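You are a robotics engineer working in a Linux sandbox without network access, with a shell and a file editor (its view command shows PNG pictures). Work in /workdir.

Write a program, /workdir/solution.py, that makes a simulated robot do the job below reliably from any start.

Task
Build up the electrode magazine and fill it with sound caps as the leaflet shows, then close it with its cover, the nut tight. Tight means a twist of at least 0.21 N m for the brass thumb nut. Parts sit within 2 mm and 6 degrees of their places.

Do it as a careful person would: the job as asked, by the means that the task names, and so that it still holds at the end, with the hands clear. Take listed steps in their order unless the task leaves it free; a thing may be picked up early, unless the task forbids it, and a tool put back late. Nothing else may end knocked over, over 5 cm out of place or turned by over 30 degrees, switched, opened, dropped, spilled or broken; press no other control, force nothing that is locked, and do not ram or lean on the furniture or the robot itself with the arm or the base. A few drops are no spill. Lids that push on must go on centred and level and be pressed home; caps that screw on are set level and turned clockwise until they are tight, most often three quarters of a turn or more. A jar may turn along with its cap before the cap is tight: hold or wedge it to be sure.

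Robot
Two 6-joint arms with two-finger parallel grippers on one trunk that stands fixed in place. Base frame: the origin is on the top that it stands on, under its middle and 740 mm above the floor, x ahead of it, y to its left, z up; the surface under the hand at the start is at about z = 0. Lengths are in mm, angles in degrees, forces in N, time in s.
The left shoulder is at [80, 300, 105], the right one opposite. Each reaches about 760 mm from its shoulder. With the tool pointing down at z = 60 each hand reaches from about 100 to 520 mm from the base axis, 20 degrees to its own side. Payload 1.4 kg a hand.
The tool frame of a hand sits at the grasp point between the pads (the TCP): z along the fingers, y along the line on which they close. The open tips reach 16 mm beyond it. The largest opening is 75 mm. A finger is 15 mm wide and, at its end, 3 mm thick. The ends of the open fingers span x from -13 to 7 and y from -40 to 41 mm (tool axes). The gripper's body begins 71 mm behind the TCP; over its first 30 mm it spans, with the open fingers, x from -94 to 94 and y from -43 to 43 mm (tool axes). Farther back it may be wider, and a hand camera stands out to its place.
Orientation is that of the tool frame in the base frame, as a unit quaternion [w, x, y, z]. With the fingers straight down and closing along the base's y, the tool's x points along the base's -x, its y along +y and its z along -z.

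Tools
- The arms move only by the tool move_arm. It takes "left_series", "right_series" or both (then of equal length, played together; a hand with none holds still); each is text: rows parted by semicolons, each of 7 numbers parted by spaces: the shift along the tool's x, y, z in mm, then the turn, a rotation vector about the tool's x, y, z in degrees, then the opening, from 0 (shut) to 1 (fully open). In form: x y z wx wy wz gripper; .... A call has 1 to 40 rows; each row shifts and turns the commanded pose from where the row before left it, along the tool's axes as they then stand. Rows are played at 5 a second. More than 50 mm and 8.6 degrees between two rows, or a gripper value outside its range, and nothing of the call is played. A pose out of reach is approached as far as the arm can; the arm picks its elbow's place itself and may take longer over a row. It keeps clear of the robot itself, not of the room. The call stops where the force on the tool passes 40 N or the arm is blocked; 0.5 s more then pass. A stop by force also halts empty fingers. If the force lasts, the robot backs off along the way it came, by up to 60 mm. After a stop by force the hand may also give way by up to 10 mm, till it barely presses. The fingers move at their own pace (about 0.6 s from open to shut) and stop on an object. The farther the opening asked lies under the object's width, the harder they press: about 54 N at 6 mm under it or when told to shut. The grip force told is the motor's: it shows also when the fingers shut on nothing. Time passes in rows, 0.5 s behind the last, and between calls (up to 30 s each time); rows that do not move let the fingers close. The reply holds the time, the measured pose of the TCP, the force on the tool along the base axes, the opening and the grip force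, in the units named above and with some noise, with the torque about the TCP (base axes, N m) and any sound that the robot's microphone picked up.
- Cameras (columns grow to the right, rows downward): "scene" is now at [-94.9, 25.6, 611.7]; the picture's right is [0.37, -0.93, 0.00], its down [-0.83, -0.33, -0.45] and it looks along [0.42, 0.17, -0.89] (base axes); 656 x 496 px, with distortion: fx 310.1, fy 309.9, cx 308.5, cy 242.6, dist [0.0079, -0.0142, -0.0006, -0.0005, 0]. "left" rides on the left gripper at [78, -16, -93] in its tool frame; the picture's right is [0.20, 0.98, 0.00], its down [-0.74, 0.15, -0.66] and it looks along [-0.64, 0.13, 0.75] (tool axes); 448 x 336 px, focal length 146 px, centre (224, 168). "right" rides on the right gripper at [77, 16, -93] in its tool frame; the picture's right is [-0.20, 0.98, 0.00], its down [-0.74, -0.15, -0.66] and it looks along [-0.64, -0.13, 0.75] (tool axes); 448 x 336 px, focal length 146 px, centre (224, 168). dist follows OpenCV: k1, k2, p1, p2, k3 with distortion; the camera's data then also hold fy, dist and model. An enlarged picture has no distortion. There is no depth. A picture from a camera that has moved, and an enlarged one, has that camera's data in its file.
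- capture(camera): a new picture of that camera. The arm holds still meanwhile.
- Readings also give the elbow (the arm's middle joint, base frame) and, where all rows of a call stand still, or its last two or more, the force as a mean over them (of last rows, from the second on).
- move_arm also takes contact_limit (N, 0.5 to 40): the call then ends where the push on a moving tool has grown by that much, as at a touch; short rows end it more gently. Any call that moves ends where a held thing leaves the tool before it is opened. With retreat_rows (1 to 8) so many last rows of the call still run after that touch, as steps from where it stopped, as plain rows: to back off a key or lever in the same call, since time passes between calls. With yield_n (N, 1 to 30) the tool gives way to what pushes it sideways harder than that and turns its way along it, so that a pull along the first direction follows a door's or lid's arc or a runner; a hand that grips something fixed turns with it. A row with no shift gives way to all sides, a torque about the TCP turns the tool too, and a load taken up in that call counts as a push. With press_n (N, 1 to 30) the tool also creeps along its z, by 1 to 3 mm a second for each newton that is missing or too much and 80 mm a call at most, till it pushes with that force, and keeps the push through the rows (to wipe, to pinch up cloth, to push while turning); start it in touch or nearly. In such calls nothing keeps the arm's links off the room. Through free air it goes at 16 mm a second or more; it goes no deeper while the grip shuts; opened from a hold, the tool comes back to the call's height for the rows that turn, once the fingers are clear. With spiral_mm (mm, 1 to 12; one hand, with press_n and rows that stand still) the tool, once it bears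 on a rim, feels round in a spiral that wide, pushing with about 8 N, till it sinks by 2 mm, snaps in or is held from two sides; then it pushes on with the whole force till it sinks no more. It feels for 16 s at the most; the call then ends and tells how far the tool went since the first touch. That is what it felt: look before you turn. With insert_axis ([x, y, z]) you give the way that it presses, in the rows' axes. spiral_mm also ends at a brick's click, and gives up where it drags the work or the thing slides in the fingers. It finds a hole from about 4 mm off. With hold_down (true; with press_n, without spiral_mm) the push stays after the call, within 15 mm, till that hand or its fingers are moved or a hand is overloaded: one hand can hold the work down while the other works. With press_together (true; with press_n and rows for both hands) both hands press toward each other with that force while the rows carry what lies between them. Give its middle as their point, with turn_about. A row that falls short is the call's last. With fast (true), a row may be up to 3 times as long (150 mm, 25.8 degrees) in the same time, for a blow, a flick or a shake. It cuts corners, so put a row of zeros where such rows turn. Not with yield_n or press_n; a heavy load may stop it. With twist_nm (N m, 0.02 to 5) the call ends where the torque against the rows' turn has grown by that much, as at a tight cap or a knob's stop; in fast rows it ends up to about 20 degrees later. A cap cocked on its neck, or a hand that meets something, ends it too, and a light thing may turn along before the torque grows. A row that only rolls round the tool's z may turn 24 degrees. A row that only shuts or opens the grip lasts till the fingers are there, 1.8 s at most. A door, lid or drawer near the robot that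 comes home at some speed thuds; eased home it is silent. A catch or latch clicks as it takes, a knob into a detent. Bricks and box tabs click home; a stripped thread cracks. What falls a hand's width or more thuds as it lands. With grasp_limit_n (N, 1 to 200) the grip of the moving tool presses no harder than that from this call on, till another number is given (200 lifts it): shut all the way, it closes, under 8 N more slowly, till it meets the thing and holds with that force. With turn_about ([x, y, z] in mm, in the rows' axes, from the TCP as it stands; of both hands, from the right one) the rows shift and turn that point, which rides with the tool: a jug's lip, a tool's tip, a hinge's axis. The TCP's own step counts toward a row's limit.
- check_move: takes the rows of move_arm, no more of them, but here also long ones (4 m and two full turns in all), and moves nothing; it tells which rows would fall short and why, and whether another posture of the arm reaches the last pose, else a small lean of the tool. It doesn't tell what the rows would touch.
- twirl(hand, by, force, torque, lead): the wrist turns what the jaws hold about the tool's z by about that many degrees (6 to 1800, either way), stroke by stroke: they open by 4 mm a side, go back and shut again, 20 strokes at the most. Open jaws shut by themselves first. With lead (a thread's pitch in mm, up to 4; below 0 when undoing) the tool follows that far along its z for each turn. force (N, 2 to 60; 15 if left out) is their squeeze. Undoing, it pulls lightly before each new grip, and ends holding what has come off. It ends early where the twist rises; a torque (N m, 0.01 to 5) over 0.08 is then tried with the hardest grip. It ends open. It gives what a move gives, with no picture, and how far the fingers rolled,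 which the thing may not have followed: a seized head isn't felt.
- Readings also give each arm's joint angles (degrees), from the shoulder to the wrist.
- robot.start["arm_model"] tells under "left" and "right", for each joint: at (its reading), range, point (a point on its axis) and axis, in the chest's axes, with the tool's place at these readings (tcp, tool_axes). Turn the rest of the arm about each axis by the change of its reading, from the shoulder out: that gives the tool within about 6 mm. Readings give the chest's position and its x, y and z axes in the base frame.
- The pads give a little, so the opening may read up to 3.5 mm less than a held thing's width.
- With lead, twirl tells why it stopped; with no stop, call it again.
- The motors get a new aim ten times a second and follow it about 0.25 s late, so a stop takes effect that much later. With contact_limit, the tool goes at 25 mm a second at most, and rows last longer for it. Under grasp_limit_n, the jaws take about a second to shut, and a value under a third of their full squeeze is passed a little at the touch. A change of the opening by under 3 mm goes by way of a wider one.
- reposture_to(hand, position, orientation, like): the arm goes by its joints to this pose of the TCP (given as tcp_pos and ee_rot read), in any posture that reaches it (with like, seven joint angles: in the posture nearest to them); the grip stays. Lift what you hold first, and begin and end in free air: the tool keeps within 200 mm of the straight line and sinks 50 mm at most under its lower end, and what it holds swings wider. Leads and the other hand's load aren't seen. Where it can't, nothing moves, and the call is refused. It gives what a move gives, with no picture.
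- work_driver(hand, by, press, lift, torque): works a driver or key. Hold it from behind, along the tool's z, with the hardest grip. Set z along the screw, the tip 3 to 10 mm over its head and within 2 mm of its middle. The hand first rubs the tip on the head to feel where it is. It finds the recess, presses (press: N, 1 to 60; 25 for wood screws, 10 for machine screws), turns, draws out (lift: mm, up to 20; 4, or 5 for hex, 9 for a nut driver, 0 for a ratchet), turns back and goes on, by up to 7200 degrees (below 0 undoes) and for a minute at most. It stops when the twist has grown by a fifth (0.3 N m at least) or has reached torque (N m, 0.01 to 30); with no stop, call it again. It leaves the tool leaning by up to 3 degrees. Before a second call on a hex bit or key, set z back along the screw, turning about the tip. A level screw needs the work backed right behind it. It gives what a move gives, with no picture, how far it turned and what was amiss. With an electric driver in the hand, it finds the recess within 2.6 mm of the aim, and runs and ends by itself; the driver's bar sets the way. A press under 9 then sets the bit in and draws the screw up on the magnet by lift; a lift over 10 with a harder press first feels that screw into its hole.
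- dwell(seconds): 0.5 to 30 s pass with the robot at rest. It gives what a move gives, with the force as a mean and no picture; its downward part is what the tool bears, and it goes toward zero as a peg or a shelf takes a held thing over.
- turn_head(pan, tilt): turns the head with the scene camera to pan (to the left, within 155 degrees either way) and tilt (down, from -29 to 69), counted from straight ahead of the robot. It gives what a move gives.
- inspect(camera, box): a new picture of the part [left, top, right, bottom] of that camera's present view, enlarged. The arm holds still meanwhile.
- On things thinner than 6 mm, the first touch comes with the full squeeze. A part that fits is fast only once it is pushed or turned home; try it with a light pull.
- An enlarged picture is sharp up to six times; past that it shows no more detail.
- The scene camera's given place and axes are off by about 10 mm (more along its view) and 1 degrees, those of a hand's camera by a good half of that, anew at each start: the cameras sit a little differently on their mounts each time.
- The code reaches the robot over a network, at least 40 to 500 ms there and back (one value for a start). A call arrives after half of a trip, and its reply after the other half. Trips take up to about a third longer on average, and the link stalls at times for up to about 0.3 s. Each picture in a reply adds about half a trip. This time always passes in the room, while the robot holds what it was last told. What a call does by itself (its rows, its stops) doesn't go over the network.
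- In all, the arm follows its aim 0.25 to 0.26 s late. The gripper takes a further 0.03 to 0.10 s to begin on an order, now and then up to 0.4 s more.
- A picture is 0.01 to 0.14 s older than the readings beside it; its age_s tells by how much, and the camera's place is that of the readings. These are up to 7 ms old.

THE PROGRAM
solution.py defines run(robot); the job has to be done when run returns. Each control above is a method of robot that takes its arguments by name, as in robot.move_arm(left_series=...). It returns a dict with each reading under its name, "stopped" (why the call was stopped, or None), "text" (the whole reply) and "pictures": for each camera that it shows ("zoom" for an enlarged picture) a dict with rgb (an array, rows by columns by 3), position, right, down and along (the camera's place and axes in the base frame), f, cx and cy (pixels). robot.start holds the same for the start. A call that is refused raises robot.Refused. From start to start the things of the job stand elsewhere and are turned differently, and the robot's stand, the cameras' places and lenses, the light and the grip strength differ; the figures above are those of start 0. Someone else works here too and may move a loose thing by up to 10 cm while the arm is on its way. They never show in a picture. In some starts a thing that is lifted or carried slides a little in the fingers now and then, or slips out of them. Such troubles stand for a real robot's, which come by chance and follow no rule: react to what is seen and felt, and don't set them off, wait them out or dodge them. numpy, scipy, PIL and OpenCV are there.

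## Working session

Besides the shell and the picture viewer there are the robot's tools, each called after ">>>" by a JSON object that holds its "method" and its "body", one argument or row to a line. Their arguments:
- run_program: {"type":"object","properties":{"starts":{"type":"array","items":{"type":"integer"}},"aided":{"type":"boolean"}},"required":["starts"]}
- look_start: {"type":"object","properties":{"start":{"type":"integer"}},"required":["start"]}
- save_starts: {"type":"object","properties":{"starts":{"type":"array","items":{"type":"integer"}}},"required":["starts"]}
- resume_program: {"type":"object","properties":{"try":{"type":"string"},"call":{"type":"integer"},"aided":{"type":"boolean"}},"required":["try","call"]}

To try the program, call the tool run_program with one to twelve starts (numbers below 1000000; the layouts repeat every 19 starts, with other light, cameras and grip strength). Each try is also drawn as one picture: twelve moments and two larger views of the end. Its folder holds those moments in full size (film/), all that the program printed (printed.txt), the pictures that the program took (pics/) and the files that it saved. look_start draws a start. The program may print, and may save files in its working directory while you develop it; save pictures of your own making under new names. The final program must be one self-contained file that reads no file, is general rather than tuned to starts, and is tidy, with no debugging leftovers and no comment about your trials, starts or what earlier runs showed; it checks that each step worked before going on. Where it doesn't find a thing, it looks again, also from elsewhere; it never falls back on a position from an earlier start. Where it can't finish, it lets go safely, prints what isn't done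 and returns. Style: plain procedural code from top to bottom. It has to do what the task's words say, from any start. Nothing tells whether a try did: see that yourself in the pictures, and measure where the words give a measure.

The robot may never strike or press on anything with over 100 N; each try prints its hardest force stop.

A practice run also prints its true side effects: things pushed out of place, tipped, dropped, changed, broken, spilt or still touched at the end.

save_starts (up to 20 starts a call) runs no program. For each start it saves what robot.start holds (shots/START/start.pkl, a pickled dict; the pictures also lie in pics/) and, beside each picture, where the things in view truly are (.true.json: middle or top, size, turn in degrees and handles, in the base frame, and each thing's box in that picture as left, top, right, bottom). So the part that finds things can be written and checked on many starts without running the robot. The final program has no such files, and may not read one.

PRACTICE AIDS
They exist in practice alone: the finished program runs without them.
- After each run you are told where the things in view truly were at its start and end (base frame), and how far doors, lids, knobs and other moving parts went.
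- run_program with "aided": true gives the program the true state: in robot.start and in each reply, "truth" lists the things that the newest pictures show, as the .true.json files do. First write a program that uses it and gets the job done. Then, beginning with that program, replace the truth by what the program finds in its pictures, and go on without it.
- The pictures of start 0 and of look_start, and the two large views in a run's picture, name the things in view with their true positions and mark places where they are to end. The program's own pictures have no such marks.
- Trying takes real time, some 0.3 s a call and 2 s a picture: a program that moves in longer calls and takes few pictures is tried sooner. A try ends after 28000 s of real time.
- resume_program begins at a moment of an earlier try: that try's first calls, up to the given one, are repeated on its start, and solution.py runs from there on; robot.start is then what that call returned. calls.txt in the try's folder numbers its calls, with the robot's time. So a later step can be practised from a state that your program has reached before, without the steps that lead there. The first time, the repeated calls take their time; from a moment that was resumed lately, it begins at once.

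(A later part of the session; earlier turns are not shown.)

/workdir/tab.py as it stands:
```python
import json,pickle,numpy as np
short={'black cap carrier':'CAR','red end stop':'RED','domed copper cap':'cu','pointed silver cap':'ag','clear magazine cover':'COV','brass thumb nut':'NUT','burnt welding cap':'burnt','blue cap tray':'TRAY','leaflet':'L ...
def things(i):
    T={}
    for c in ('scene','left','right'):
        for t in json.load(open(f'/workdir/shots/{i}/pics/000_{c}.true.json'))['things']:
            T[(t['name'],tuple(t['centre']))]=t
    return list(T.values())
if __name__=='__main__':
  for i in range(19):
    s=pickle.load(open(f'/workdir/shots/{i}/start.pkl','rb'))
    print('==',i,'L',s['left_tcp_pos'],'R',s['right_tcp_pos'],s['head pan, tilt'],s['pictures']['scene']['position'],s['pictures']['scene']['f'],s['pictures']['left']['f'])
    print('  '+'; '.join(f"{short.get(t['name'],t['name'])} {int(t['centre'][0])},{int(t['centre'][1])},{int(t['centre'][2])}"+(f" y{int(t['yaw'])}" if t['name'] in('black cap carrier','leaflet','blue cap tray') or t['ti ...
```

```bash
cd /workdir && cat src/pa_nut.py src/pz_run.py; cat dev/rec.py
```

```text
# ---------------------------------------------------------------------------------------------
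# Screwing on the nut
# ---------------------------------------------------------------------------------------------

NUT_HOLD = shift(z=16 + GRIP_HEIGHT["nut"]) @ turn(1, np.pi)
NUT_SEAT = DISH_FLOOR + 41
TIGHT, FREE_TWIST = 0.21, 0.12  # N m; the second is what the wrist's own friction shows
RUNNING_GRIP, FULL_GRIP = 35, 200  # N


def nut_pose(job, yaw, height):
    return job.fixed["housing"] @ shift(z=height) @ turn(2, yaw)


def stroke_yaws(job, hand):
    """The longest run of headings through which the hand can turn the nut clockwise."""
    yaws = -DEG * np.arange(0, 720, 10)
    tools = nut_pose(job, yaws, NUT_SEAT) @ np.linalg.inv(NUT_HOLD)
    possible = np.isfinite(pose_costs(job, hand, tools, WIDTH["nut"] + 16, (2, 15)))
    return yaws[largest_part(possible & (np.abs(rough_joints(job, hand, tools)[:, 5]) < 105 * DEG))]


def turn_hand(job, hand, yaws, height, hold, stride=5.0):
    path = [exact_joints(job, hand, nut_pose(job, yaw, height) @ np.linalg.inv(hold)) for yaw in yaws]
    return follow(job, hand, path, stride=stride, rest=2)


def turn_nut(job, hand, yaws, height, twists):
    """Turn the held nut through a stroke, bit by bit. Returns False where the twist outgrows the earlier ones."""
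    for index in range(1, len(yaws), 2):
        if not turn_hand(job, hand, yaws[index:index + 2], height, hold_of(job, hand)):
            return False
        twists.append(job.arms[hand].twist)
        if twists[-1] > np.median(twists) + 0.2:
            return False
    return True


def nut_height(job, hand):
    """Height of the held nut's foot above the work top, or None if it isn't seen on the spindle."""
    if look_at_magazine(job, hand) and look_at_held(job, hand):
        offset = held_offset(job, hand, job.fixed["housing"])
        if length(offset[:2]) < 3:
            return offset[2]
    return None


def start_thread(job, hand, yaws):
    """Set the nut on the spindle and turn it, lightly pressed, until it holds against a pull."""
    for _ in range(5):
        if not line_up(job, hand, lambda: nut_pose(job, yaws[0], NUT_SEAT), 0.5):
            return False
        lower(job, hand, hold_of(job, hand)[:3, 3], SPINDLE_TOP - 5)
        height = nut_height(job, hand)
        if height and height < SPINDLE_TOP - 0.5:
            turn_nut(job, hand, yaws, height - 6, [1.5 * FREE_TWIST] * 3)
        yaw = heading((np.linalg.inv(job.fixed["housing"]) @ tool_pose(job, hand) @ hold_of(job, hand))[:3, 0])
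        turn_hand(job, hand, [yaw], SPINDLE_TOP + 5, hold_of(job, hand))
        height = nut_height(job, hand)
        if height and height < SPINDLE_TOP - 2:
            return turn_hand(job, hand, [yaw], height, hold_of(job, hand))
    return False


def regrip_nut(job, hand, yaws, height, force):
    """Open the fingers, turn them back to the start of a stroke and shut them on the nut again."""
    arm = job.arms[hand]
    done = [heading((np.linalg.inv(nut_pose(job, yaw, 0)) @ tool_pose(job, hand) @ NUT_HOLD)[:3, 0]) for yaw in yaws]
    follow(job, hand, [], WIDTH["nut"] + 18, rest=2)
    part, arm.part = arm.part, None
    resync(job, hand)
    turn_hand(job, hand, yaws[np.argmin(np.abs(done))::-1], height + 1, NUT_HOLD, 15.0)
    look_at_magazine(job, hand)
    aim(job, hand, NUT_HOLD[:3, 3], nut_pose(job, 0, height)[:3, 3], 1.5, 2)
    lower(job, hand, NUT_HOLD[:3, 3], height + 0.5)
    follow(job, hand, [], 0.0, rest=4, grasp_limit_n=force)
    arm.part = part
    arm.seen = np.linalg.inv(tool_pose(job, hand) @ camera_mount(job, hand)) @ nut_pose(job, yaws[0], height)
    return is_holding(job, hand)


def twist_felt(job, hand):
    """The twist that the hand puts on what it holds, as a mean of some readings."""
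    twists = []
    for _ in range(2):
        note(job, job.robot.dwell(seconds=0.5))
        twists.append(job.arms[hand].twist)
    return np.mean(twists)


def tighten(job, hand, yaws, height, free):
    """Turn the nut on in small steps. Returns the most twist beyond that of the free nut."""
    most = 0.0
    for angle in np.arange(2, 25, 2):
        turn_hand(job, hand, [yaws[0] - angle * DEG], height - 1, hold_of(job, hand))
        most = max(most, twist_felt(job, hand) - free)
        if most > 1.8 * TIGHT or (angle > 10 and most < 0.1):
            break
    return most


def run_down(job, hand, yaws):
    """Run the started nut down stroke by stroke. Returns whether it ends on the cover and tight."""
    height, twists, rounds = nut_height(job, hand) or SPINDLE_TOP - 5, [FREE_TWIST] * 3, 0
    for _ in range(400 // len(yaws)):
        if not regrip_nut(job, hand, yaws, height, RUNNING_GRIP):
            continue
        if turn_nut(job, hand, yaws, height - 1, twists):
            height = nut_height(job, hand) or height
        elif regrip_nut(job, hand, yaws, height, FULL_GRIP):
            twist = tighten(job, hand, yaws, height, np.median(twists))
            height = nut_height(job, hand) or height
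            rounds += twist > 0.1
            if twist > 1.8 * TIGHT or rounds == 3:
                return twist > 1.2 * TIGHT and height < NUT_SEAT + 2
    return False


# ---------------------------------------------------------------------------------------------
# The job, step by step
# ---------------------------------------------------------------------------------------------

ORDER = {"carrier": "cap carrier", "red": "red end stop", "copper": "copper cap", "silver": "silver cap",
         "cover": "clear cover", "nut": "thumb nut"}
MOST_STEPS, MOST_SETBACKS = 140, 14
SEAT_HEIGHT = {"carrier": DISH_FLOOR, "cover": DISH_FLOOR + 25, "nut": NUT_SEAT}


def seat_pose(job, kind, ring=None):
    if kind in SEAT_HEIGHT:
        return job.fixed["housing"] @ shift(z=SEAT_HEIGHT[kind])
    return job.fixed["carrier"] @ shift(*RING_CENTRES[ring, :2])


def free_rings(job, kind):
    taken = [thing.ring for thing in job.seated]
    return [ring for ring, wants in enumerate(RING_KINDS) if wants == kind and ring not in taken] or [None]


def plan_for(job, thing):
    return plan_grasp(job, thing, seat_pose(job, thing.kind, free_rings(job, thing.kind)[0])) or plan_hook(job, thing)


def count_as_seated(job, kind, ring):
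    job.seated.append(SimpleNamespace(kind=kind, ring=ring, pose=seat_pose(job, kind, ring)))
    if kind == "carrier":
        job.fixed["carrier"] = job.seated[-1].pose
        forget(job, "carrier", spread=np.diag((POSE_UNITS * [0.5, 0.5, 0.2, 0.1, 0.1, 0.8]) ** 2))
    return True


def seat_part(job, hand):
    """Put the held part in a seat, or, where the hand can't reach one, down for another grasp."""
    kind = job.arms[hand].part.kind
    hold, options = squared_hold(hold_of(job, hand), kind), []
    for ring in free_rings(job, kind):
        seat = seat_pose(job, kind, ring)
        goals, costs = seat_options(job, hand, kind, hold, seat, 5)
        costs += failure_costs(job, goals @ np.linalg.inv(hold))
        options.append((costs.min(), ring, np.linalg.inv(seat) @ goals[np.argmin(costs)]))
    cost, ring, turned = min(options, key=lambda option: option[0])
    if cost == np.inf:
        return set_down(job, hand)
    if kind == "nut":
        yaws = stroke_yaws(job, hand)
        if len(yaws) < 5 or not start_thread(job, hand, yaws):
            return False
        job.tight = run_down(job, hand, yaws)
        let_go(job, hand, 18)
        return count_as_seated(job, kind, ring)
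    if not put_in(job, hand, lambda: seat_pose(job, kind, ring) @ turned):
        job.failed_grasps.append((seat_pose(job, kind, ring) @ turned @ np.linalg.inv(hold), 20))
        return False
    let_go(job, hand)
    seat = seat_pose(job, kind, ring)
    seen = is_seen_seated(job, hand, kind, seat) or look_from_elsewhere(job, hand, kind, seat)
    return seen and count_as_seated(job, kind, ring)


def next_plan(job, kind):
    """The part of a kind to take next, with its plan: one just set down, else a sure one near the magazine."""
    def rank(thing):
        return (length((thing.pose - job.fixed["housing"])[:3, 3]) - 3000 * min(thing.support, 0.55)
                + 2000 * (thing.misses - (thing.relays > 0)))

    for thing in sorted((thing for thing in job.loose if thing.kind == kind and thing.relays < 5), key=rank):
        plan = plan_for(job, thing)
        if plan:
            return thing, plan
    return None, None


def fetch(job, kind):
    """Move one part of a kind a step on. Returns False where the work top has to be surveyed anew."""
    thing, plan = next_plan(job, kind)
    if plan is None or thing.misses:
        search_with_hands(job, kind)
        thing, plan = next_plan(job, kind)
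    hand = plan[0] if plan else nearer_hand(job)
    if not park(job, OTHER[hand]):
        return False
    if not job.arms[hand].known:
        return calibrate(job, hand)
    if plan is None or thing.misses:
        for ring in free_rings(job, kind) * (kind != "nut"):
            if look_from_elsewhere(job, hand, kind, seat_pose(job, kind, ring)):
                return count_as_seated(job, kind, ring)
    if plan is None:
        return False
    map_room(job, thing)
    outcome = approach(job, hand, thing, *plan[1:])
    if outcome != "there":
        return outcome == "moved" or (thing.support < 0.45 and thing.misses == 1)
    if plan[2] == 0:
        return draw_nearer(job, hand, thing)
    return grip(job, hand, thing) and seat_part(job, hand)


def clear_hands(job):
    """Set down what a hand still holds, and take both arms out of the way."""
    for hand, arm in job.arms.items():
        if arm.part is not None and is_holding(job, hand):
            set_down(job, hand)
        if arm.part is not None and not is_holding(job, hand):
            arm.part = None
        park(job, hand)


def run(robot):
    job, surveyed, setbacks = new_job(robot), False, 0
    for _ in range(MOST_STEPS):
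        kind = next((kind for kind in ORDER if wanted(job, kind)), None)
        if kind is None or setbacks > MOST_SETBACKS:
            break
        if not surveyed:
            clear_hands(job)
        surveyed = (surveyed or survey(job)) and fetch(job, kind)
        setbacks += not surveyed
    clear_hands(job)
    for kind in ORDER:
        if wanted(job, kind):
            print(f"Not done: {wanted(job, kind)} x {ORDER[kind]} not in place.")
    if not job.tight:
        print("Not done: the nut is not tight.")


import pickle, time, traceback, functools
np.set_printoptions(precision=1, suppress=True, linewidth=200)
DEV = SimpleNamespace(n=0, t=0, truth={}, job=None, out=None, depth=0, reply=None, fresh=[])
SHORT = {'black cap carrier': 'carrier', 'red end stop': 'red', 'domed copper cap': 'copper', 'pointed silver cap': 'silver',
         'clear magazine cover': 'cover', 'brass thumb nut': 'nut', 'burnt welding cap': 'burnt'}

def log(*a):
    DEV.out.write(f"{DEV.n:4d} {DEV.t:6.1f} " + "  " * DEV.depth + " ".join(f"{x:.2f}" if isinstance(x, (float, np.floating)) else str(x) for x in a) + "\n"); DEV.out.flush()

def pack(r):
    r = dict(r); r['pictures'] = {k: dict(p, rgb=cv2.imencode('.png', np.asarray(p['rgb']))[1]) for k, p in (r.get('pictures') or {}).items()}
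    return r

def seen_reply(name, k, r):
    DEV.n += 1; DEV.t = r.get('time_s', DEV.t); DEV.reply = r
    if r.get('truth'): DEV.fresh = r['truth']
    if r.get('stopped'): log('STOPPED', name, r['stopped'], r.get('left_contact_force'), r.get('right_contact_force'))
    if name == 'twirl' or 'out of reach' in r.get('text', '') or 'fall short' in r.get('text', ''): log(name.upper(), [l for l in r['text'].split('\n') if not l.startswith(('left_', 'right_', 'chest', 'head', 'time'))], [r.get(h + n) for h in SIDE for n in ('_contact_force', '_torque') if not DEV.job.arms[h].parked])
    if r.get('sound') or 'sound' in r.get('text', ''): log('SOUND', [l for l in r.get('text', '').split('\n') if 'sound' in l])

class Capped(BaseException): pass
DEV.cap, DEV.wall = 1700, 2700

class Recorder:
    def __init__(s, robot):
        s.robot, s.start, s.Refused, s.f = robot, robot.start, robot.Refused, open('rec.pkl', 'wb')
        pickle.dump(('start', {}, pack(robot.start)), s.f)
    def __getattr__(s, name):
        def call(**k):
            if DEV.n > DEV.cap or time.time() - DEV.t0 > DEV.wall: raise Capped()
            try: r = getattr(s.robot, name)(**k)
            except s.Refused as e:
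                pickle.dump((name, k, str(e)), s.f); s.f.flush(); DEV.n += 1; log('REFUSED', name, e); raise
            pickle.dump((name, k, pack(r)), s.f); s.f.flush(); seen_reply(name, k, r)
            return r
        return call

def traced(name, before=None, after=None):
    f = globals()[name]
    @functools.wraps(f)
    def g(*a, **k):
        if before:
            log(name, *before(*a, **k)); DEV.depth += 1
        try: r = f(*a, **k)
        finally: DEV.depth -= bool(before)
        if after:
            x = after(r, *a, **k)
            if x is not None: log(name, '->', *x)
        return r
    globals()[name] = g

def p3(pose): return pose[:3, 3]
def fitx(fit): return ('none',) if not fit else ('sup', fit.support, 'surp', fit.surprise, 'n', fit.count)
def true_near(kind, point):
    c = [t for t in DEV.fresh if SHORT.get(t['name']) == kind]
    if not c: return ''
    t = min(c, key=lambda t: length(np.array(t['centre']) - point))
    return f"true {t['centre']} tilt {t['tilt']}"
def heldx(job, hand):
    arm = job.arms[hand]
    if arm.part is None: return ()
    pose = tool_pose(job, hand) @ hold_of(job, hand)
    rel = np.linalg.inv(job.fixed['housing']) @ pose
    return ('rel', p3(rel), 'lean', lean(rel) / DEG, 'yaw', heading(rel[:3, 0]) / DEG, 'open', arm.opening, true_near(arm.part.kind, middle(SimpleNamespace(kind=arm.part.kind, pose=pose))))
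def thingx(t): return (t.kind, middle(t), 'lean', round(float(lean(t.pose) / DEG), 1))
def keep(job): DEV.job = job; return None

traced('new_job', None, lambda r, *a: keep(r))
traced('survey', lambda job: (), lambda r, job: (r, 'housing', p3(job.fixed['housing']) if job.fixed else None, '; '.join(f"{t.kind} {middle(t).round().astype(int)} {'L' * int(is_lying(t.pose))} {t.support:.2f}" for t in job.loose)))
traced('park', None, lambda r, job, hand: None if r else (hand, r))
traced('calibrate', lambda job, hand: (hand,), lambda r, job, hand: (r, 'zero', job.errors[SLOT[hand, 'zero']] / DEG, 'base', job.errors[SLOT[hand, 'base']] / POSE_UNITS, 'mount', job.errors[SLOT[hand, 'mount']] / POSE_UNITS))
traced('find_fingers', None, lambda r, *a: (r,))
traced('look_at_magazine', None, lambda r, job, hand, *a, **k: fitx(r) + ((step_between(r.prior, r.pose) / POSE_UNITS,) if r else ()) + heldx(job, hand))
traced('look_at_part', None, lambda r, job, hand, thing, *a: fitx(r) + ((step_between(r.prior, r.pose) / POSE_UNITS,) if r else ()) + thingx(thing) + (true_near(thing.kind, middle(thing)),))
traced('look_at_held', None, lambda r, job, hand, *a: fitx(r) + ((step_between(r.prior, r.pose) / POSE_UNITS,) if r else ()) + heldx(job, hand))
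traced('plan_grasp', None, lambda r, job, thing, seat: thingx(thing) + ((r[0], 'tilt', (np.pi - lean(r[1])) / DEG, 'q', rough_joints(job, *r[:2]) / DEG) if r else ('none',)))
traced('plan_hook', None, lambda r, job, thing: r and (r[0], 'tilt', (np.pi - lean(r[1])) / DEG, 'q', rough_joints(job, *r[:2]) / DEG))
for _n in ('approach', 'grip', 'draw_nearer', 'look_from_elsewhere', 'turn_nut', 'set_down', 'put_in', 'let_go', 'seat_part'):
    traced(_n, lambda job, hand, *a, **k: (hand,), lambda r, *a, **k: (r if isinstance(r, str) else bool(r),))
traced('move_tool', None, lambda r, job, hand, pose, rises, *a, **k: (r, np.array(rises), 'miss', p3(tool_pose(job, hand)) - p3(lifted(hand, pose, rises[-1])), 'F', DEV.reply.get(hand + '_contact_force')))
for _n in ('line_up', 'run_down', 'start_thread', 'tighten'):
    traced(_n, lambda job, hand, *a, **k: (hand,), lambda r, *a, **k: (r,))
for _n in ('aim', 'lower', 'twist_felt', 'regrip_nut'):
    traced(_n, None, lambda r, *a, **k: (r,))
traced('turn_hand', None, lambda r, job, hand, *a, **k: (r, job.arms[hand].twist, 'q6', job.arms[hand].q[5] / DEG))
traced('travel', None, lambda r, *a, **k: None if r else (r,))

traced('is_seen_seated', None, lambda r, job, hand, kind, seat: fitx(r) + ((step_between(r.prior, r.pose) / POSE_UNITS,) if r else ()) + (kind, true_near(kind, seat[:3, 3])))
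traced('learn_from_touch', None, lambda r, job, hand, *a: heldx(job, hand))
traced('search_with_hands', lambda job, kind: (kind,), lambda r, job, kind: [thingx(t) + (round(t.support, 2),) for t in job.loose if t.kind == kind])
DEV.fails, DEV.skip = 0, set()
_fetch, _wanted = fetch, wanted
def wanted(job, kind): return 0 if kind in DEV.skip else _wanted(job, kind)
def fetch(job, kind):
    n = len(job.seated); r = _fetch(job, kind)
    DEV.fails = 0 if len(job.seated) > n else DEV.fails + (not r)
    if DEV.fails >= 4:
        log('NOTE skip', kind); DEV.skip.add(kind); DEV.fails = 0
        if kind in ('carrier', 'cover'): raise Capped()
    return r

real_run = run
def run(robot):
    DEV.out = open('log.txt', 'w'); t0 = DEV.t0 = time.time()
    try: real_run(Recorder(robot))
    except Capped: log('NOTE capped')
    except Exception:
        log(traceback.format_exc()); print(traceback.format_exc()[-600:])
    log('END', time.time() - t0)
```

```bash
cd /workdir && cat lg.sh ev.py play.py show.py state.py t56.py; ls runs | grep 031; ./lg.sh 031_start1 360 400 230 | head -60
```

```text
#!/bin/bash
# lg.sh RUN first last : compact log
awk -v a=$2 -v b=$3 '$1>=a && $1<=b' /workdir/runs/$1/log.txt | sed 's/sup \([0-9.]*\) surp \([0-9]*\)[.0-9]* n [0-9]* \[[^]]*\]/\1 s\2/; s/look_at_magazine/mag/; s/look_at_held/held/; s/look_at_part/part/; s/ \+/ /g; s/\.0\([],]\)/\1/g; s/ yaw [-0-9.]*//; s/ F \[[^]]*\]//' | cut -c1-${4:-170}
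import sys,re,glob,collections
# ev.py RUNNO [starts] : one-line story of each try
for d in sorted(glob.glob(f'/workdir/runs/{sys.argv[1]}_start*'),key=lambda d:int(d.split('start')[-1])):
    if len(sys.argv)>2 and d.split('start')[-1] not in sys.argv[2:]: continue
    out=[];kind='';tries=0
    for l in open(d+'/log.txt'):
        w=l.split()
        if len(w)<3 or not w[0].isdigit(): 
            if 'Error' in l: out.append(l.strip()[:100])
            continue
        n,e=w[0],' '.join(w[2:])
        if e.startswith('plan_grasp'): 
            kind=w[4][:3] if w[4]!='carrier' else 'CAR';tries=0
            if e.endswith('none'): out.append(f'NOPLAN-{kind}')
        elif e=='survey': out.append(f'SURVEY@{n}')
        elif e.startswith('approach ->') and 'there' not in e: out.append(f'{w[-1]}-{kind}@{n}')
        elif e.startswith('grip -> False'): out.append(f'NOGRIP-{kind}@{n}')
        elif e.startswith('draw_nearer ->'): out.append(f'hook{w[-1]}@{n}')
        elif e.startswith('look_from_elsewhere ->'): out.append(f'else{w[-1]}@{n}')
        elif e.startswith('line_up ->'):
            tries+=1
            if 'False' in e: out.append(f'NOLINE@{n}')
        elif e.startswith('put_in ->'): out.append(f'{kind}{"" if tries==1 else "*"+str(tries)+"@"+n}' if 'True' in e else f'NOPUT-{kind}@{n}')
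        elif e.startswith('set_down ->'): out.append('r' if 'True' in e else f'NOSET@{n}')
        elif e.startswith('run_down ->'): out.append('NUT='+w[-1])
        elif e.startswith('tighten ->'): out.append('tw'+w[-1])
        elif e.startswith('is_seen_seated -> none'): out.append(f'NOTSEEN@{n}')
        elif e.startswith('search_with_hands') and '->' not in e: out.append(f'SWEEP-{w[-1][:3]}@{n}')
        elif e.startswith('REFUSED'): out.append(f'REFUSED@{n}')
        elif e.startswith('start_thread ->'): out.append(f'thread{tries}'+('' if 'True' in e else 'FAIL'))
        elif e.startswith('STOPPED') and 'torque grew' not in e: out.append(('SLIP' if 'left the tool' in e else 'FORCE' if 'force' in e else 'STOP')+f'-{kind}@{n}')
        elif e.startswith('MOVE_ARM'): out.append(f'REACH@{n}')
        elif e.startswith('SOUND'): out.append(f'SOUND@{n}')
        elif e.startswith('calibrate -> False'): out.append(f'NOCAL@{n}')
        elif e.startswith('NOTE'): out.append('_'.join(w[3:])[:30]+f'@{n}')
        elif e.startswith('END'): out.append(f'END n={n} t={w[1]} wall={w[-1]}')
    s=[];
    for o in out:
        b=o.split('@')[0]
        if s and s[-1][0]==b: s[-1][2]+=1
        else: s.append([b,o,1])
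    t=' '.join(o+(f'x{c}' if c>1 else '') for b,o,c in s)
    print(d.split('start')[-1],':',t if len(t)<1100 else t[:800]+' ... '+t[-300:])
"""play.py RUNDIR : offline replay of a recorded try with the solution.py of that try (or SRC=path). Gives load(), PLAY."""
import pickle,cv2,numpy as np,sys,os,io
def load(d):
    R=[];f=open(d+'/rec.pkl','rb')
    while True:
        try: R.append(pickle.load(f))
        except Exception: break
    return R
def unpack(r):
    r=dict(r);r['pictures']={k:dict(p,rgb=cv2.imdecode(p['rgb'],1)) for k,p in r['pictures'].items()};return r
class Stop(BaseException): pass
class Player:
    class Refused(Exception): pass
    def __init__(s,R,G,upto=1e9): s.R=R;s.G=G;s.start=unpack(R[0][2]);s.i=0;s.upto=upto
    def __getattr__(s,name):
        def call(**k):
            s.i+=1
            if s.i>=len(s.R) or s.i>s.upto: raise Stop()
            n,kk,r=s.R[s.i]
            if n!=name: print('DIVERGED at',s.i,n,name);raise Stop()
            if isinstance(r,str): s.G['DEV'].n+=1;raise s.Refused(r)
            r=unpack(r);s.G['seen_reply'](name,k,r);return r
        return call
def setup(d,src=None,out=None):
    G={'__name__':'sol'};p=src or d+'/solution.py';exec(compile(open(p).read(),p,'exec'),G)
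    G['DEV'].out=out or io.StringIO();return G,load(d)
def go(G,R,upto=1e9):
    try: G['real_run'](Player(R,G,upto))
    except Stop: pass
    return G['DEV'].job
def overlay(G,store):
    """Keep (call number, view, outline, fits) of every search."""
    f=G['search']
    def g(view,outline,priors,*a,**k):
        r=f(view,outline,priors,*a,**k);store.append((G['DEV'].n,view,outline,priors,r));return r
    G['search']=g
def draw(G,item,scale=1,prior=False):
    n,view,outline,priors,fits=item
    im=cv2.resize(np.ascontiguousarray(np.clip(view.image*np.where(view.clear[...,None]>0,1,.7),0,255)[:,:,::-1]).astype(np.uint8),None,fx=scale,fy=scale,interpolation=cv2.INTER_CUBIC)
    for pose,col in ([(priors[0][0],(255,0,255))] if prior or not fits else [])+[(f.pose,(0,255,0)) for f in fits[:1]]:
        rows=G['visible_rows'](view,outline,pose)
        for u,v in G['projected'](view,rows,pose)[0]: cv2.circle(im,(int((u+.5)*scale*16-8),int((v+.5)*scale*16-8)),12,col,-1,cv2.LINE_AA,4)
    cv2.putText(im,f"{n} "+(f"{fits[0].support:.2f}" if fits else ''),(4,16),0,.5,(0,255,255),1,cv2.LINE_AA);return im
def grid(ims,cols,path='/workdir/pics/a.png'):
    h=max(i.shape[0] for i in ims);w=max(i.shape[1] for i in ims);ims=[np.pad(i,((0,h-i.shape[0]),(0,w-i.shape[1]),(0,0))) for i in ims]
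    while len(ims)%cols: ims.append(0*ims[0])
    cv2.imwrite(path,np.vstack([np.hstack(ims[i:i+cols]) for i in range(0,len(ims),cols)]))
if __name__=='__main__':
    # play.py RUN first last [cols] [scale]: overlays of the searches between these calls
    d='/workdir/runs/'+sys.argv[1];a,b=int(sys.argv[2]),int(sys.argv[3]);G,R=setup(d);S=[];overlay(G,S)
    try: go(G,R,b)
    except Exception as e: print('EXC',repr(e))
    S=[s for s in S if a<=s[0]<=b];print(len(S))
    grid([draw(G,s,float(sys.argv[5]) if len(sys.argv)>5 else 1) for s in S],int(sys.argv[4]) if len(sys.argv)>4 else 4)
# show.py scale cols RUN:call,call ... : raw pictures of these calls
from play import *
sc=float(sys.argv[1]);ims=[]
for a in sys.argv[3:]:
    run,calls=a.split(':');calls=list(map(int,calls.split(',')));f=open('/workdir/runs/'+run+'/rec.pkl','rb')
    for n in range(max(calls)+1):
        r=pickle.load(f)
        if n in calls and 'zoom' in r[2]['pictures']:
            im=cv2.resize(unpack(r[2])['pictures']['zoom']['rgb'][:,:,::-1].copy(),None,fx=sc,fy=sc,interpolation=cv2.INTER_CUBIC);cv2.putText(im,f"{run[3:]} {n}",(4,16),0,.5,(0,255,255),1,cv2.LINE_AA);ims.append(im)
grid(ims,int(sys.argv[2]))
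"""state.py RUN upto : replay and pickle the job as it was at the last plan_grasp -> /tmp/RUN_upto.pkl"""
import os
os.environ['OMP_NUM_THREADS']='1';os.environ['OPENBLAS_NUM_THREADS']='1'
from play import *
cv2.setNumThreads(1)
run,upto=sys.argv[1],int(sys.argv[2]);G,R=setup('/workdir/runs/'+run);job=go(G,R,upto)
job.robot=job.wides=None;pickle.dump(job,open(f'/tmp/{run}_{upto}.pkl','wb'))
exec(open('/workdir/lib.py').read())
def why(job,t):
    map_room(job,t);print(t.kind,middle(t),lean(t.pose)/DEG,heading(t.pose[:3,2])/DEG,'ground near',np.unique(job.ground[patch([middle(t)],40)]))
    for hand in SIDE:
        tools,_=grasp_poses(hand,t);op=WIDTH[t.kind]+GRASP_GAP;balls=hand_balls(hand,op)
        R=[]
        for rise in (0,15,45):
            tl=lifted(hand,tools,rise);q=rough_joints(job,hand,tl);ok=np.isfinite(q).all(1);q=np.nan_to_num(q);c=place(tl,balls[:,:3])
            R.append([np.where(ok,joint_room(q)/DEG,-99),clearance(job,c,balls[:,3]+3*(balls[:,3]>10),1.5),ground_gap(job,c,balls[:,3]+2*(balls[:,3]>10)),clearance(job,link_balls(hand,q)[:,5:],48),own_gap(hand,q,balls)+12])
        R=np.min(R,0).T
        for i in np.argsort(-R.min(1))[:4]: print('  ',hand,R[i],'tilt',round((np.pi-lean(tools[i]))/DEG),(rough_joints(job,hand,tools[i])/DEG).round())
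job=pickle.load(open('/tmp/026_start12_68.pkl','rb'));job.failed_grasps=[]
job.loose=[t for t in job.loose if t.kind!='red']
why(job,[t for t in job.loose if t.kind=='copper' and is_lying(t.pose)][0])
t=[t for t in job.loose if t.kind=='silver' and t.pose[0,3]<0][0];why(job,t)
im=np.zeros(job.ground.shape+(3,),np.uint8);im[job.plain]=(90,90,90);im[job.ground==TALL]=(0,0,200);im[job.ground==TRAY_RIM]=(200,100,0)
im[job.room[700]==0]=(0,200,200)
cv2.circle(im,tuple(int(v) for v in cells(middle(t))[::-1]),4,(0,255,0),-1)
cv2.imwrite('pics/a.png',im[::-1,::-1])
job=pickle.load(open('/tmp/026_start7_128.pkl','rb'));job.failed_grasps=[]
why(job,[t for t in job.loose if t.kind=='silver' and is_lying(t.pose)][0]);print(job.fixed['housing'][:3,3],heading(job.fixed['housing'][:3,0])/DEG)
031_start1
031_start10
031_start12
031_start14
031_start15
031_start16
031_start17
031_start3
031_start4
031_start7
031_start8
031_start9
 362 503.8 mag -> 0.58 s0
 365 509.7 mag -> 0.77 s5
 368 516.7 mag -> 0.79 s1
 371 522.2 mag -> 0.72 s10
 374 526.6 mag -> 0.71 s3
 374 526.6 calibrate -> True zero [ 0. 0.7 0.2 1. -1. 0.6] base [ 0.1 8. 1.1 0.4 -1.1 1.2] mount [ 0.6 0.4 -0.6 -0.7 0.2 0. ]
 374 526.6 plan_grasp -> silver [ 194.9 -292.5 8.5] lean 89.00 left tilt 50.00 q [-78.7 46.1 74.6 7. 0.7 -2.4]
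 374 526.6 approach left
 378 532.7 part -> none silver [ 194.9 -292.5 8.5] lean 89.00 true [184, -303, 8] tilt 90
 380 535.3 part -> none silver [ 194.9 -292.5 8.5] lean 89.00 true [184, -303, 8] tilt 90
 381 538.1 move_tool -> True [12 30] miss [-0.9 -0.2 -2.5]
 381 538.1 approach -> lost
 383 548.9 survey
```

```bash
cd /workdir && grep -E "survey ->|plan_grasp|approach ->|search_with_hands ->|set_down ->|travel" runs/031_start1/log.txt | awk '$1>340' | sed 's/ \+/ /g' | cut -c1-260 | head -70; ls runs/031_start1; python3 tab.py 1 2>/dev/null | head -30
```

```text
 353 479.8 plan_grasp -> silver [ 194.9 -292.5 8.5] lean 89.00 left tilt 50.00 q [-77.4 45.1 78.1 6.8 -1. -0.8]
 374 526.6 plan_grasp -> silver [ 194.9 -292.5 8.5] lean 89.00 left tilt 50.00 q [-78.7 46.1 74.6 7. 0.7 -2.4]
 381 538.1 approach -> lost
 437 607.0 survey -> True housing [ 273. -177.5 -0. ] cover [311 278 8] 1.00; nut [ 160 -249 9] 0.56; burnt [ 311 -339 15] 0.56; burnt [ 266 -436 15] 0.56; silver [ 211 -443 15] 0.50; silver [ 195 -292 8] L 0.49; silver [ 318 -574 11] 0.47; silver [ 227 -591 1
 437 607.0 plan_grasp -> silver [ 210.7 -443.3 15. ] lean 0.00 right tilt 16.00 q [-52.7 -18.5 140.7 43.2 -11.3 -45.7]
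 450 628.1 approach -> there
 467 650.6 plan_grasp -> silver [ 318.1 -574. 11. ] lean 0.00 right tilt 16.00 q [-51.9 17.5 106.3 36.4 -0.5 -2.9]
 478 665.1 approach -> there
 507 704.7 plan_grasp -> silver [643.6 -96.9 8.5] lean 92.50 none
 507 704.7 plan_grasp -> silver [ 226.6 -591. 11. ] lean 0.00 right tilt 0.00 q [-60.5 21.6 101.6 53.1 0.5 -47.5]
 520 722.1 approach -> there
 546 759.0 plan_grasp -> silver [643.6 -96.9 8.5] lean 92.50 none
 546 759.0 plan_grasp -> silver [753. 90.7 8.8] lean 90.80 none
 546 759.0 plan_grasp -> silver [795.2 93.1 7.9] lean 90.90 none
 546 759.0 plan_grasp -> silver [ 194.8 -292.1 8.4] lean 89.80 right tilt 30.00 q [ 24.9 -32.7 151.3 65.9 28.7 106.7]
 597 832.9 search_with_hands -> ('silver', array([ 194.8, -292.1, 8.4]), 'lean', 89.8, np.float64(0.49)) ('silver', array([795.2, 93.1, 7.9]), 'lean', 90.9, np.float64(0.42)) ('silver', array([643.6, -96.9, 8.5]), 'lean', 92.5, np.float64(0.42)) ('silver', arr
 597 832.9 plan_grasp -> silver [643.6 -96.9 8.5] lean 92.50 none
 597 832.9 plan_grasp -> silver [753. 90.7 8.8] lean 90.80 none
 597 832.9 plan_grasp -> silver [795.2 93.1 7.9] lean 90.90 none
 597 832.9 plan_grasp -> silver [ 194.8 -292.1 8.4] lean 89.80 right tilt 30.00 q [ 25. -32.6 151.3 65.8 28.8 106.4]
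 612 859.5 travel -> False
 612 859.5 approach -> moved
 612 859.5 plan_grasp -> silver [643.6 -96.9 8.5] lean 92.50 none
 612 859.5 plan_grasp -> silver [753. 90.7 8.8] lean 90.80 none
 612 859.5 plan_grasp -> silver [795.2 93.1 7.9] lean 90.90 none
 612 859.5 plan_grasp -> silver [ 194.8 -292.1 8.4] lean 89.80 right tilt 15.00 q [-34.9 -16.8 147.1 56.9 -10.1 43.9]
 634 882.0 plan_grasp -> silver [ 649.6 -297.8 8.8] lean 85.60 none
 664 933.3 search_with_hands -> ('silver', array([ 194.8, -292.1, 8.4]), 'lean', 89.8, np.float64(0.49)) ('silver', array([795.2, 93.1, 7.9]), 'lean', 90.9, np.float64(0.42)) ('silver', array([643.6, -96.9, 8.5]), 'lean', 92.5, np.float64(0.42)) ('silver', arr
 664 933.3 plan_grasp -> silver [ 649.6 -297.8 8.8] lean 85.60 none
 664 933.3 plan_grasp -> silver [643.6 -96.9 8.5] lean 92.50 none
 664 933.3 plan_grasp -> silver [753. 90.7 8.8] lean 90.80 none
 664 933.3 plan_grasp -> silver [795.2 93.1 7.9] lean 90.90 none
 664 933.3 plan_grasp -> silver [ 194.8 -292.1 8.4] lean 89.80 right tilt 15.00 q [-34.7 -16.8 147.2 56.9 -10.1 43.7]
 691 980.2 approach -> there
 703 1002.7 set_down -> True
 703 1002.7 plan_grasp -> silver [186.5 -17.5 8. ] lean 90.00 right tilt 40.00 q [ 71.4 -15.2 148.5 4. 7.8 11.2]
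 717 1022.1 approach -> there
 729 1044.0 set_down -> True
 729 1044.0 plan_grasp -> silver [264. 16. 11.] lean 0.00 right tilt 16.00 q [ 58.2 16.6 107.8 36.1 0.2 3.4]
 733 1050.2 approach -> moved
 733 1050.2 plan_grasp -> silver [245.3 17. 9.2] lean 87.90 right tilt 45.00 q [ 76.2 20.9 107.6 49.8 44.2 93.5]
 737 1057.7 approach -> moved
 737 1057.7 plan_grasp -> silver [248.7 15.9 8.6] lean 89.30 right tilt 35.00 q [ 41.1 42.1 85.3 69.5 -29.7 53.6]
 741 1065.5 approach -> moved
 741 1065.5 plan_grasp -> silver [243.9 16.7 9.3] lean 88.40 right tilt 45.00 q [ 76.4 21.9 106.2 52.3 44.1 96.4]
 745 1073.6 approach -> moved
 745 1073.6 plan_grasp -> silver [248.9 16.6 8.9] lean 89.80 right tilt 35.00 q [ 41.1 42.1 85.1 69.5 -29.7 53.7]
 749 1081.2 approach -> moved
 749 1081.2 plan_grasp -> silver [244.2 16.5 9.1] lean 87.80 right tilt 45.00 q [ 76.4 21.8 106.4 52. 44.1 96.2]
 753 1089.4 approach -> moved
 753 1089.4 plan_grasp -> silver [249.2 16.5 9. ] lean 89.80 right tilt 35.00 q [ 41.1 42.1 85.1 69.6 -29.7 53.7]
 757 1097.1 approach -> moved
 757 1097.1 plan_grasp -> silver [243.8 16.8 9.1] lean 87.70 right tilt 45.00 q [ 76.4 22. 106.1 52.4 44. 96.6]
 761 1105.4 approach -> moved
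 761 1105.4 plan_grasp -> silver [249.4 16.5 8.9] lean 89.40 right tilt 35.00 q [ 41.1 42.2 84.9 69.7 -29.7 53.5]
 765 1113.3 approach -> moved
 765 1113.3 plan_grasp -> silver [244. 16.9 9.1] lean 88.00 right tilt 45.00 q [ 76.4 22. 106.1 52.3 44.1 96.4]
 776 1130.4 approach -> there
 788 1153.0 set_down -> True
 788 1153.0 plan_grasp -> silver [264. 16. 11.] lean 0.00 right tilt 16.00 q [ 58.2 16.6 107.8 36.1 0.1 3.5]
 798 1166.5 approach -> there
 815 1187.5 plan_grasp -> cover [310.6 278.3 8. ] lean 0.00 left tilt 24.00 q [ -1.9 -8.2 136.2 36.3 20.8 50.8]
 831 1220.5 approach -> there
 858 1258.5 plan_grasp -> nut [ 159.8 -248.8 9. ] lean 0.00 right tilt 0.00 q [ 12.2 -33.5 150.8 59.3 -0.2 37.4]
 863 1278.0 travel -> False
 863 1278.0 approach -> moved
 863 1278.0 plan_grasp -> nut [ 159.8 -248.8 9. ] lean 0.00 right tilt 0.00 q [ 18.3 -31.2 149.8 58. -0.3 23.6]
 877 1294.4 approach -> there
 881 1298.7 travel -> False
 890 1313.8 set_down -> True
calls.txt
film
film.png
log.txt
pics
printed.txt
rec.pkl
solution.py
== 0 L [396.2, 291.8, 116.6] R [390.3, -219.1, 122.8] [21.5, 63.0] [-94.9  25.6 611.7] 310.1 146.3
  CAR 268,371,13 y29; NUT 579,62,9; burnt 245,-37,14; COV 456,516,8; cu 287,-188,11; cu 107,170,11; cu 408,-144,11; cu 429,-94,11; cu 173,-89,15; cu 166,108,11; LEAF 601,-249,133 y-149; ag 177,-177,16; ag 417,-4,12; ag 363,258,12; ag 494,117,12; RED 271,10,11
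== 1 L [400.0, 291.9, 112.7] R [400.8, -292.5, 122.0] [-7.7, 54.8] [-79.8 -10.9 622.5] 288.4 146.3
  CAR 241,49,13 y-177; TRAY 275,-425,5 y-90; NUT 150,-258,9; burnt 299,-353,14; burnt 251,-449,14; COV 317,264,8; cu 117,-147,11; cu 474,-221,11; cu 344,-595,11; cu 436,-306,11; cu 425,-208,11; cu 413,-258,11; ag 207,-603,12; ag 299,-588,12; ag 184,-303,8 y-168 TILT90; RED 394,-143,11
== 2 L [399.3, 291.9, 115.7] R [187.7, -628.7, 116.1] [-16.9, 55.6] [-83.5 -23.2 621.4] 348.1 146.3
  CAR 179,-5,13 y3; TRAY 325,-475,5 y-90; NUT 393,-93,9; burnt 301,-499,14; COV 269,183,8; cu 470,-399,11; cu 472,-356,11; cu 391,-492,15; cu 510,-457,11; cu 281,-647,11; cu 334,-460,15; ag 198,-126,12; ag 385,-629,12; ag 460,-573,12; ag 449,-206,12; RED 161,-404,11
== 3 L [398.5, 292.8, 114.7] R [187.5, -629.2, 116.0] [-11.0, 61.1] [-88.6 -13.9 614.1] 309.0 146.3
  CAR 228,52,13 y-48; TRAY 279,-441,5 y-89; NUT 474,-241,9; burnt 255,-465,14; COV 339,268,8; cu 64,-123,11; cu 412,-266,11; cu 211,-400,15; cu 426,-327,11; cu 223,-586,11; cu 165,-303,11; ag 305,-526,16; ag 191,-442,16; ag 418,-188,12; ag 463,-513,12; RED 118,-160,11
== 4 L [400.6, 292.3, 117.2] R [184.0, -525.3, 122.9] [-8.8, 58.8] [-85.1 -11.6 617. ] 356.2 146.3
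  CAR 154,-177,13 y-53; NUT 547,-29,9; COV 271,182,8; cu 768,-151,11; cu 512,-109,11; cu 546,-301,15; cu 235,-273,11; cu 277,-210,11; cu 325,-322,11; LEAF 654,219,133 y-45; ag 652,-79,12; ag 680,-453,12; ag 527,-483,12; ag 280,-264,12; RED 543,-406,15; vacuum flask 375,530,127
== 5 L [399.4, 292.8, 114.7] R [187.2, -628.9, 116.5] [-15.4, 65.7] [-96.4 -17.5 608.5] 289.1 146.3
  CAR 168,-23,13 y-68; TRAY 305,-479,5 y-82; NUT 471,9,9; burnt 284,-507,14; burnt 319,-405,14; COV 292,218,8; cu 183,-209,11; cu 326,-550,15; cu 483,-376,11; cu 256,-470,15; cu 504,-133,11; ag 248,-398,16; ag 445,-434,12; ag 184,-658,12; ag 429,-319,12; RED 488,-274,11
== 6 L [400.2, 292.2, 114.7] R [400.3, -292.0, 122.4] [0.4, 60.3] [-8.410e+01  5.000e-01  6.113e+02] 344.5 146.3
  CAR 154,-169,13 y-7; TRAY 566,-318,5 y-45; NUT 564,-66,9; burnt 532,-250,14; COV 142,145,8; cu 614,-107,11; cu 315,-336,11; cu 425,-421,11; cu 650,-161,11; cu 511,-383,15; cu 473,-40,11; ag 484,-88,12; ag 384,-304,12; ag 538,-323,16; ag 668,-346,16; RED 684,-238,11
== 7 L [399.9, 292.9, 114.9] R [398.5, -292.8, 122.5] [2.7, 56.9] [-81.8   3.7 619.6] 329.0 146.3
  CAR 113,148,13 y-132; TRAY 566,-318,5 y-45; NUT 520,-5,9; burnt 532,-250,14; COV 360,109,8; cu 266,-342,11; cu 498,-92,11; cu 707,-422,11; cu 231,-148,11; cu 536,-382,15; cu 363,-300,11; ag 646,-167,12; ag 457,-266,12 y30 TILT66; ag 287,-65,12; ag 623,-349,16; RED 555,-108,11
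== 8 L [400.2, 292.2, 106.4] R [400.6, -293.1, 122.7] [-20.7, 61.8] [-92.8 -25.4 613.3] 338.5 146.3
  CAR 195,8,13 y4; TRAY 337,-489,5 y-86; NUT 507,-107,9; burnt 356,-416,14; burnt 314,-515,14; COV 452,173,8; cu 474,-193,11; cu 499,-248,11; cu 155,-453,11; cu 210,-277,11; cu 363,-556,15; ag 396,-452,16; ag 159,-558,12; ag 314,-117,12; ag 458,-362,8 y-54 TILT90; RED 439,-196,11
== 9 L [399.4, 292.4, 117.3] R [308.4, -293.0, 124.7] [10.5, 54.9] [-80.5  14.7 622.4] 315.4 146.3
  CAR 536,278,13 y-123; TRAY 212,-35,5 y-135; NUT 418,21,9; COV 754,378,8; cu 183,195,11; cu 544,113,11; cu 464,-43,11; cu 392,-63,11; cu 219,237,11; cu 260,91,8 y-32 TILT90; hand brush 297,-524,39; ag 167,-98,16; ag 123,-141,12; ag 99,131,12; ag 339,-126,12; RED 136,178,11
== 10 L [398.4, 292.8, 114.7] R [400.9, -292.0, 122.4] [10.7, 55.0] [-80.6  15.1 622.3] 364.7 146.3
  CAR 357,370,13 y37; NUT 495,234,9; burnt 280,-2,14; COV 745,452,8; cu 72,-151,11; cu 438,43,11; cu 204,-129,15; cu 554,99,11; cu 401,-120,11; cu 484,71,11; hand brush 297,-524,39; ag 232,259,12; ag 296,277,12; ag 332,27,12; ag 192,42,16; RED 378,5,11
== 11 L [399.3, 292.6, 111.3] R [400.1, -292.3, 127.0] [25.9, 54.8] [-87.2  35.4 622.5] 353.6 146.3
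  CAR 414,357,13 y42; NUT 596,90,9; COV 629,413,8; cu 280,210,11; cu 445,8,11; cu 414,-68,11; cu 104,50,11; cu 259,261,11; cu 519,9,11; hand brush 297,-524,39; LEAF 652,-80,133 y-128; ag 127,170,12; ag 250,111,12; ag 187,69,16; ag 380,-103,12; RED 455,-54,11
== 12 L [400.2, 291.6, 115.5] R [398.5, -293.3, 122.8] [9.4, 59.6] [-86.2  12.1 616. ] 340.0 146.3
  CAR 604,200,13 y-20; NUT 264,255,9; burnt 302,-2,14; COV 711,391,8; cu 467,69,8 y-138 TILT90; cu 311,-212,11; cu 178,250,11; cu 235,215,11; cu 182,156,11; cu 238,-164,15; hand brush 297,-524,39; ag -19,-78,12; ag 252,-53,16; ag 511,-25,12; ag 407,-73,12; RED 497,72,11
== 13 L [398.5, 292.9, 114.6] R [399.1, -292.9, 122.1] [-9.5, 60.7] [-87.9 -12.1 614.5] 336.2 146.3
  CAR 139,-34,13 y-175; TRAY 319,-495,5 y-90; NUT 436,27,9; burnt 344,-423,14; burnt 295,-519,14; COV 232,203,8; cu 492,-364,11; cu 468,-228,11; cu 296,-677,11; cu 293,-423,15; cu 435,-349,11; cu 484,-278,11; LEAF 648,-143,133 y-96; ag 326,-585,16; ag 229,-523,16; ag 483,-325,12
== 14 L [399.2, 292.1, 117.3] R [307.2, -293.5, 124.9] [5.1, 59.3] [-85.1   6.6 616.4] 357.3 146.3
  CAR 377,326,13 y53; TRAY 177,-71,5 y-135; NUT 365,-45,9; burnt 245,-37,14; COV 672,332,8; cu 172,-169,15; cu 309,-207,11; cu 285,-258,11; cu 267,-195,11; cu 12,-146,11; cu 153,-13,15; ag 142,104,12; ag 461,178,12; ag 239,27,12; ag 502,94,12; RED 315,-133,11
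```

```bash
cd /workdir && grep -E "survey ->|plan_grasp|approach ->|search_with_hands|set_down ->|travel|else|seated" runs/031_start9/log.txt | awk '$1<320' | sed 's/ \+/ /g' | cut -c1-700 | head -40; cat t57.py
```

```text
 61 57.2 survey -> True housing [371.2 139.1 -0. ] carrier [535 279 13] 1.00; cover [753 380 8] 1.00; copper [543 114 11] 0.82; copper [218 239 11] 0.82; copper [465 -42 11] 0.81; copper [392 -62 11] 0.81; copper [182 197 11] 0.80; nut [418 23 9] 0.74; silver [ 98 133 11] 0.66; copper [259 93 8] L 0.65; silver [ 123 -141 11] 0.65; silver [166 -97 15] 0.61; burnt [178 -34 15] 0.55; burnt [280 0 15] 0.54; silver [ 338 -124 11] 0.49; silver [ 690 -369 9] L 0.41; silver [ 413 -186 8] L 0.39
 61 57.2 plan_grasp -> carrier [534.5 279.3 12.5] lean 0.00 left tilt 16.00 q [-2.4 42.3 67.8 54.2 2.8 9.8]
 80 85.1 plan_grasp -> carrier [534.5 279.3 12.5] lean 0.00 left tilt 16.00 q [-1.7 43.1 67. 54.6 4.8 7.3]
 96 103.5 approach -> there
 121 129.9 is_seen_seated -> sup 0.82 surp 1.59 n 301 [ 0.5 0.3 0.5 -0. 0.1 0.1] carrier true [371.0, 138.0, 37.0] tilt 0
 121 129.9 search_with_hands red
 185 198.8 search_with_hands ->
 186 206.1 look_from_elsewhere left
 190 213.3 is_seen_seated -> none red true [136.0, 178.0, 11.0] tilt 0
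 194 215.7 is_seen_seated -> none red true [136.0, 178.0, 11.0] tilt 0
 198 218.5 is_seen_seated -> none red true [136.0, 178.0, 11.0] tilt 0
 198 218.5 look_from_elsewhere -> False
 256 270.2 survey -> True housing [371.2 139.1 -0. ] cover [753 380 8] 1.00; copper [219 239 11] 0.84; copper [465 -42 11] 0.82; copper [392 -62 11] 0.82; copper [182 197 11] 0.81; copper [544 114 11] 0.81; nut [418 23 9] 0.74; silver [ 97 133 11] 0.70; silver [ 123 -141 11] 0.66; copper [259 93 9] L 0.65; silver [167 -98 15] 0.62; burnt [179 -34 15] 0.59; burnt [281 0 15] 0.56; silver [ 339 -125 11] 0.47; silver [ 380 -689 8] L 0.40; silver [ 690 -370 9] L 0.39
 256 270.2 search_with_hands red
 298 321.2 search_with_hands ->
 299 328.5 look_from_elsewhere left
 303 335.7 is_seen_seated -> sup 0.41 surp 8.02 n 61 [ 1.5 0.5 -1. -0.5 0.9 0. ] red true [136.0, 178.0, 11.0] tilt 0
 303 335.7 look_from_elsewhere -> True
 303 335.7 plan_grasp -> copper [259.1 93. 8.5] lean 93.30 left tilt 35.00 q [-32. 7.3 122.5 50.8 37.6 87.9]
 318 353.7 approach -> there
from play import *
# t57.py RUN : top picture with tall mask of the first survey
ims=[]
for run in sys.argv[1:]:
    G,R=setup('/workdir/runs/'+run);K={}
    f=G['map_ground']
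    def g(job,top,known,hidden):
        f(job,top,known,hidden);K.update(top=top,known=known,hidden=hidden,job=job);raise Stop()
    G['map_ground']=g;go(G,R)
    job=K['job'];job.robot=job.wides=None;pickle.dump(K,open(f'/tmp/top_{run}.pkl','wb'))
    im=K['top'][...,::-1].astype(np.uint8).copy()
    for m,c in ((job.ground==280,(0,0,255)),(K['hidden'],(255,255,0))):
        cv2.drawContours(im,cv2.findContours(m.astype(np.uint8),cv2.RETR_LIST,cv2.CHAIN_APPROX_NONE)[0],-1,c,1)
    ims.append(im[::-1,::-1])
grid(ims,2)
```

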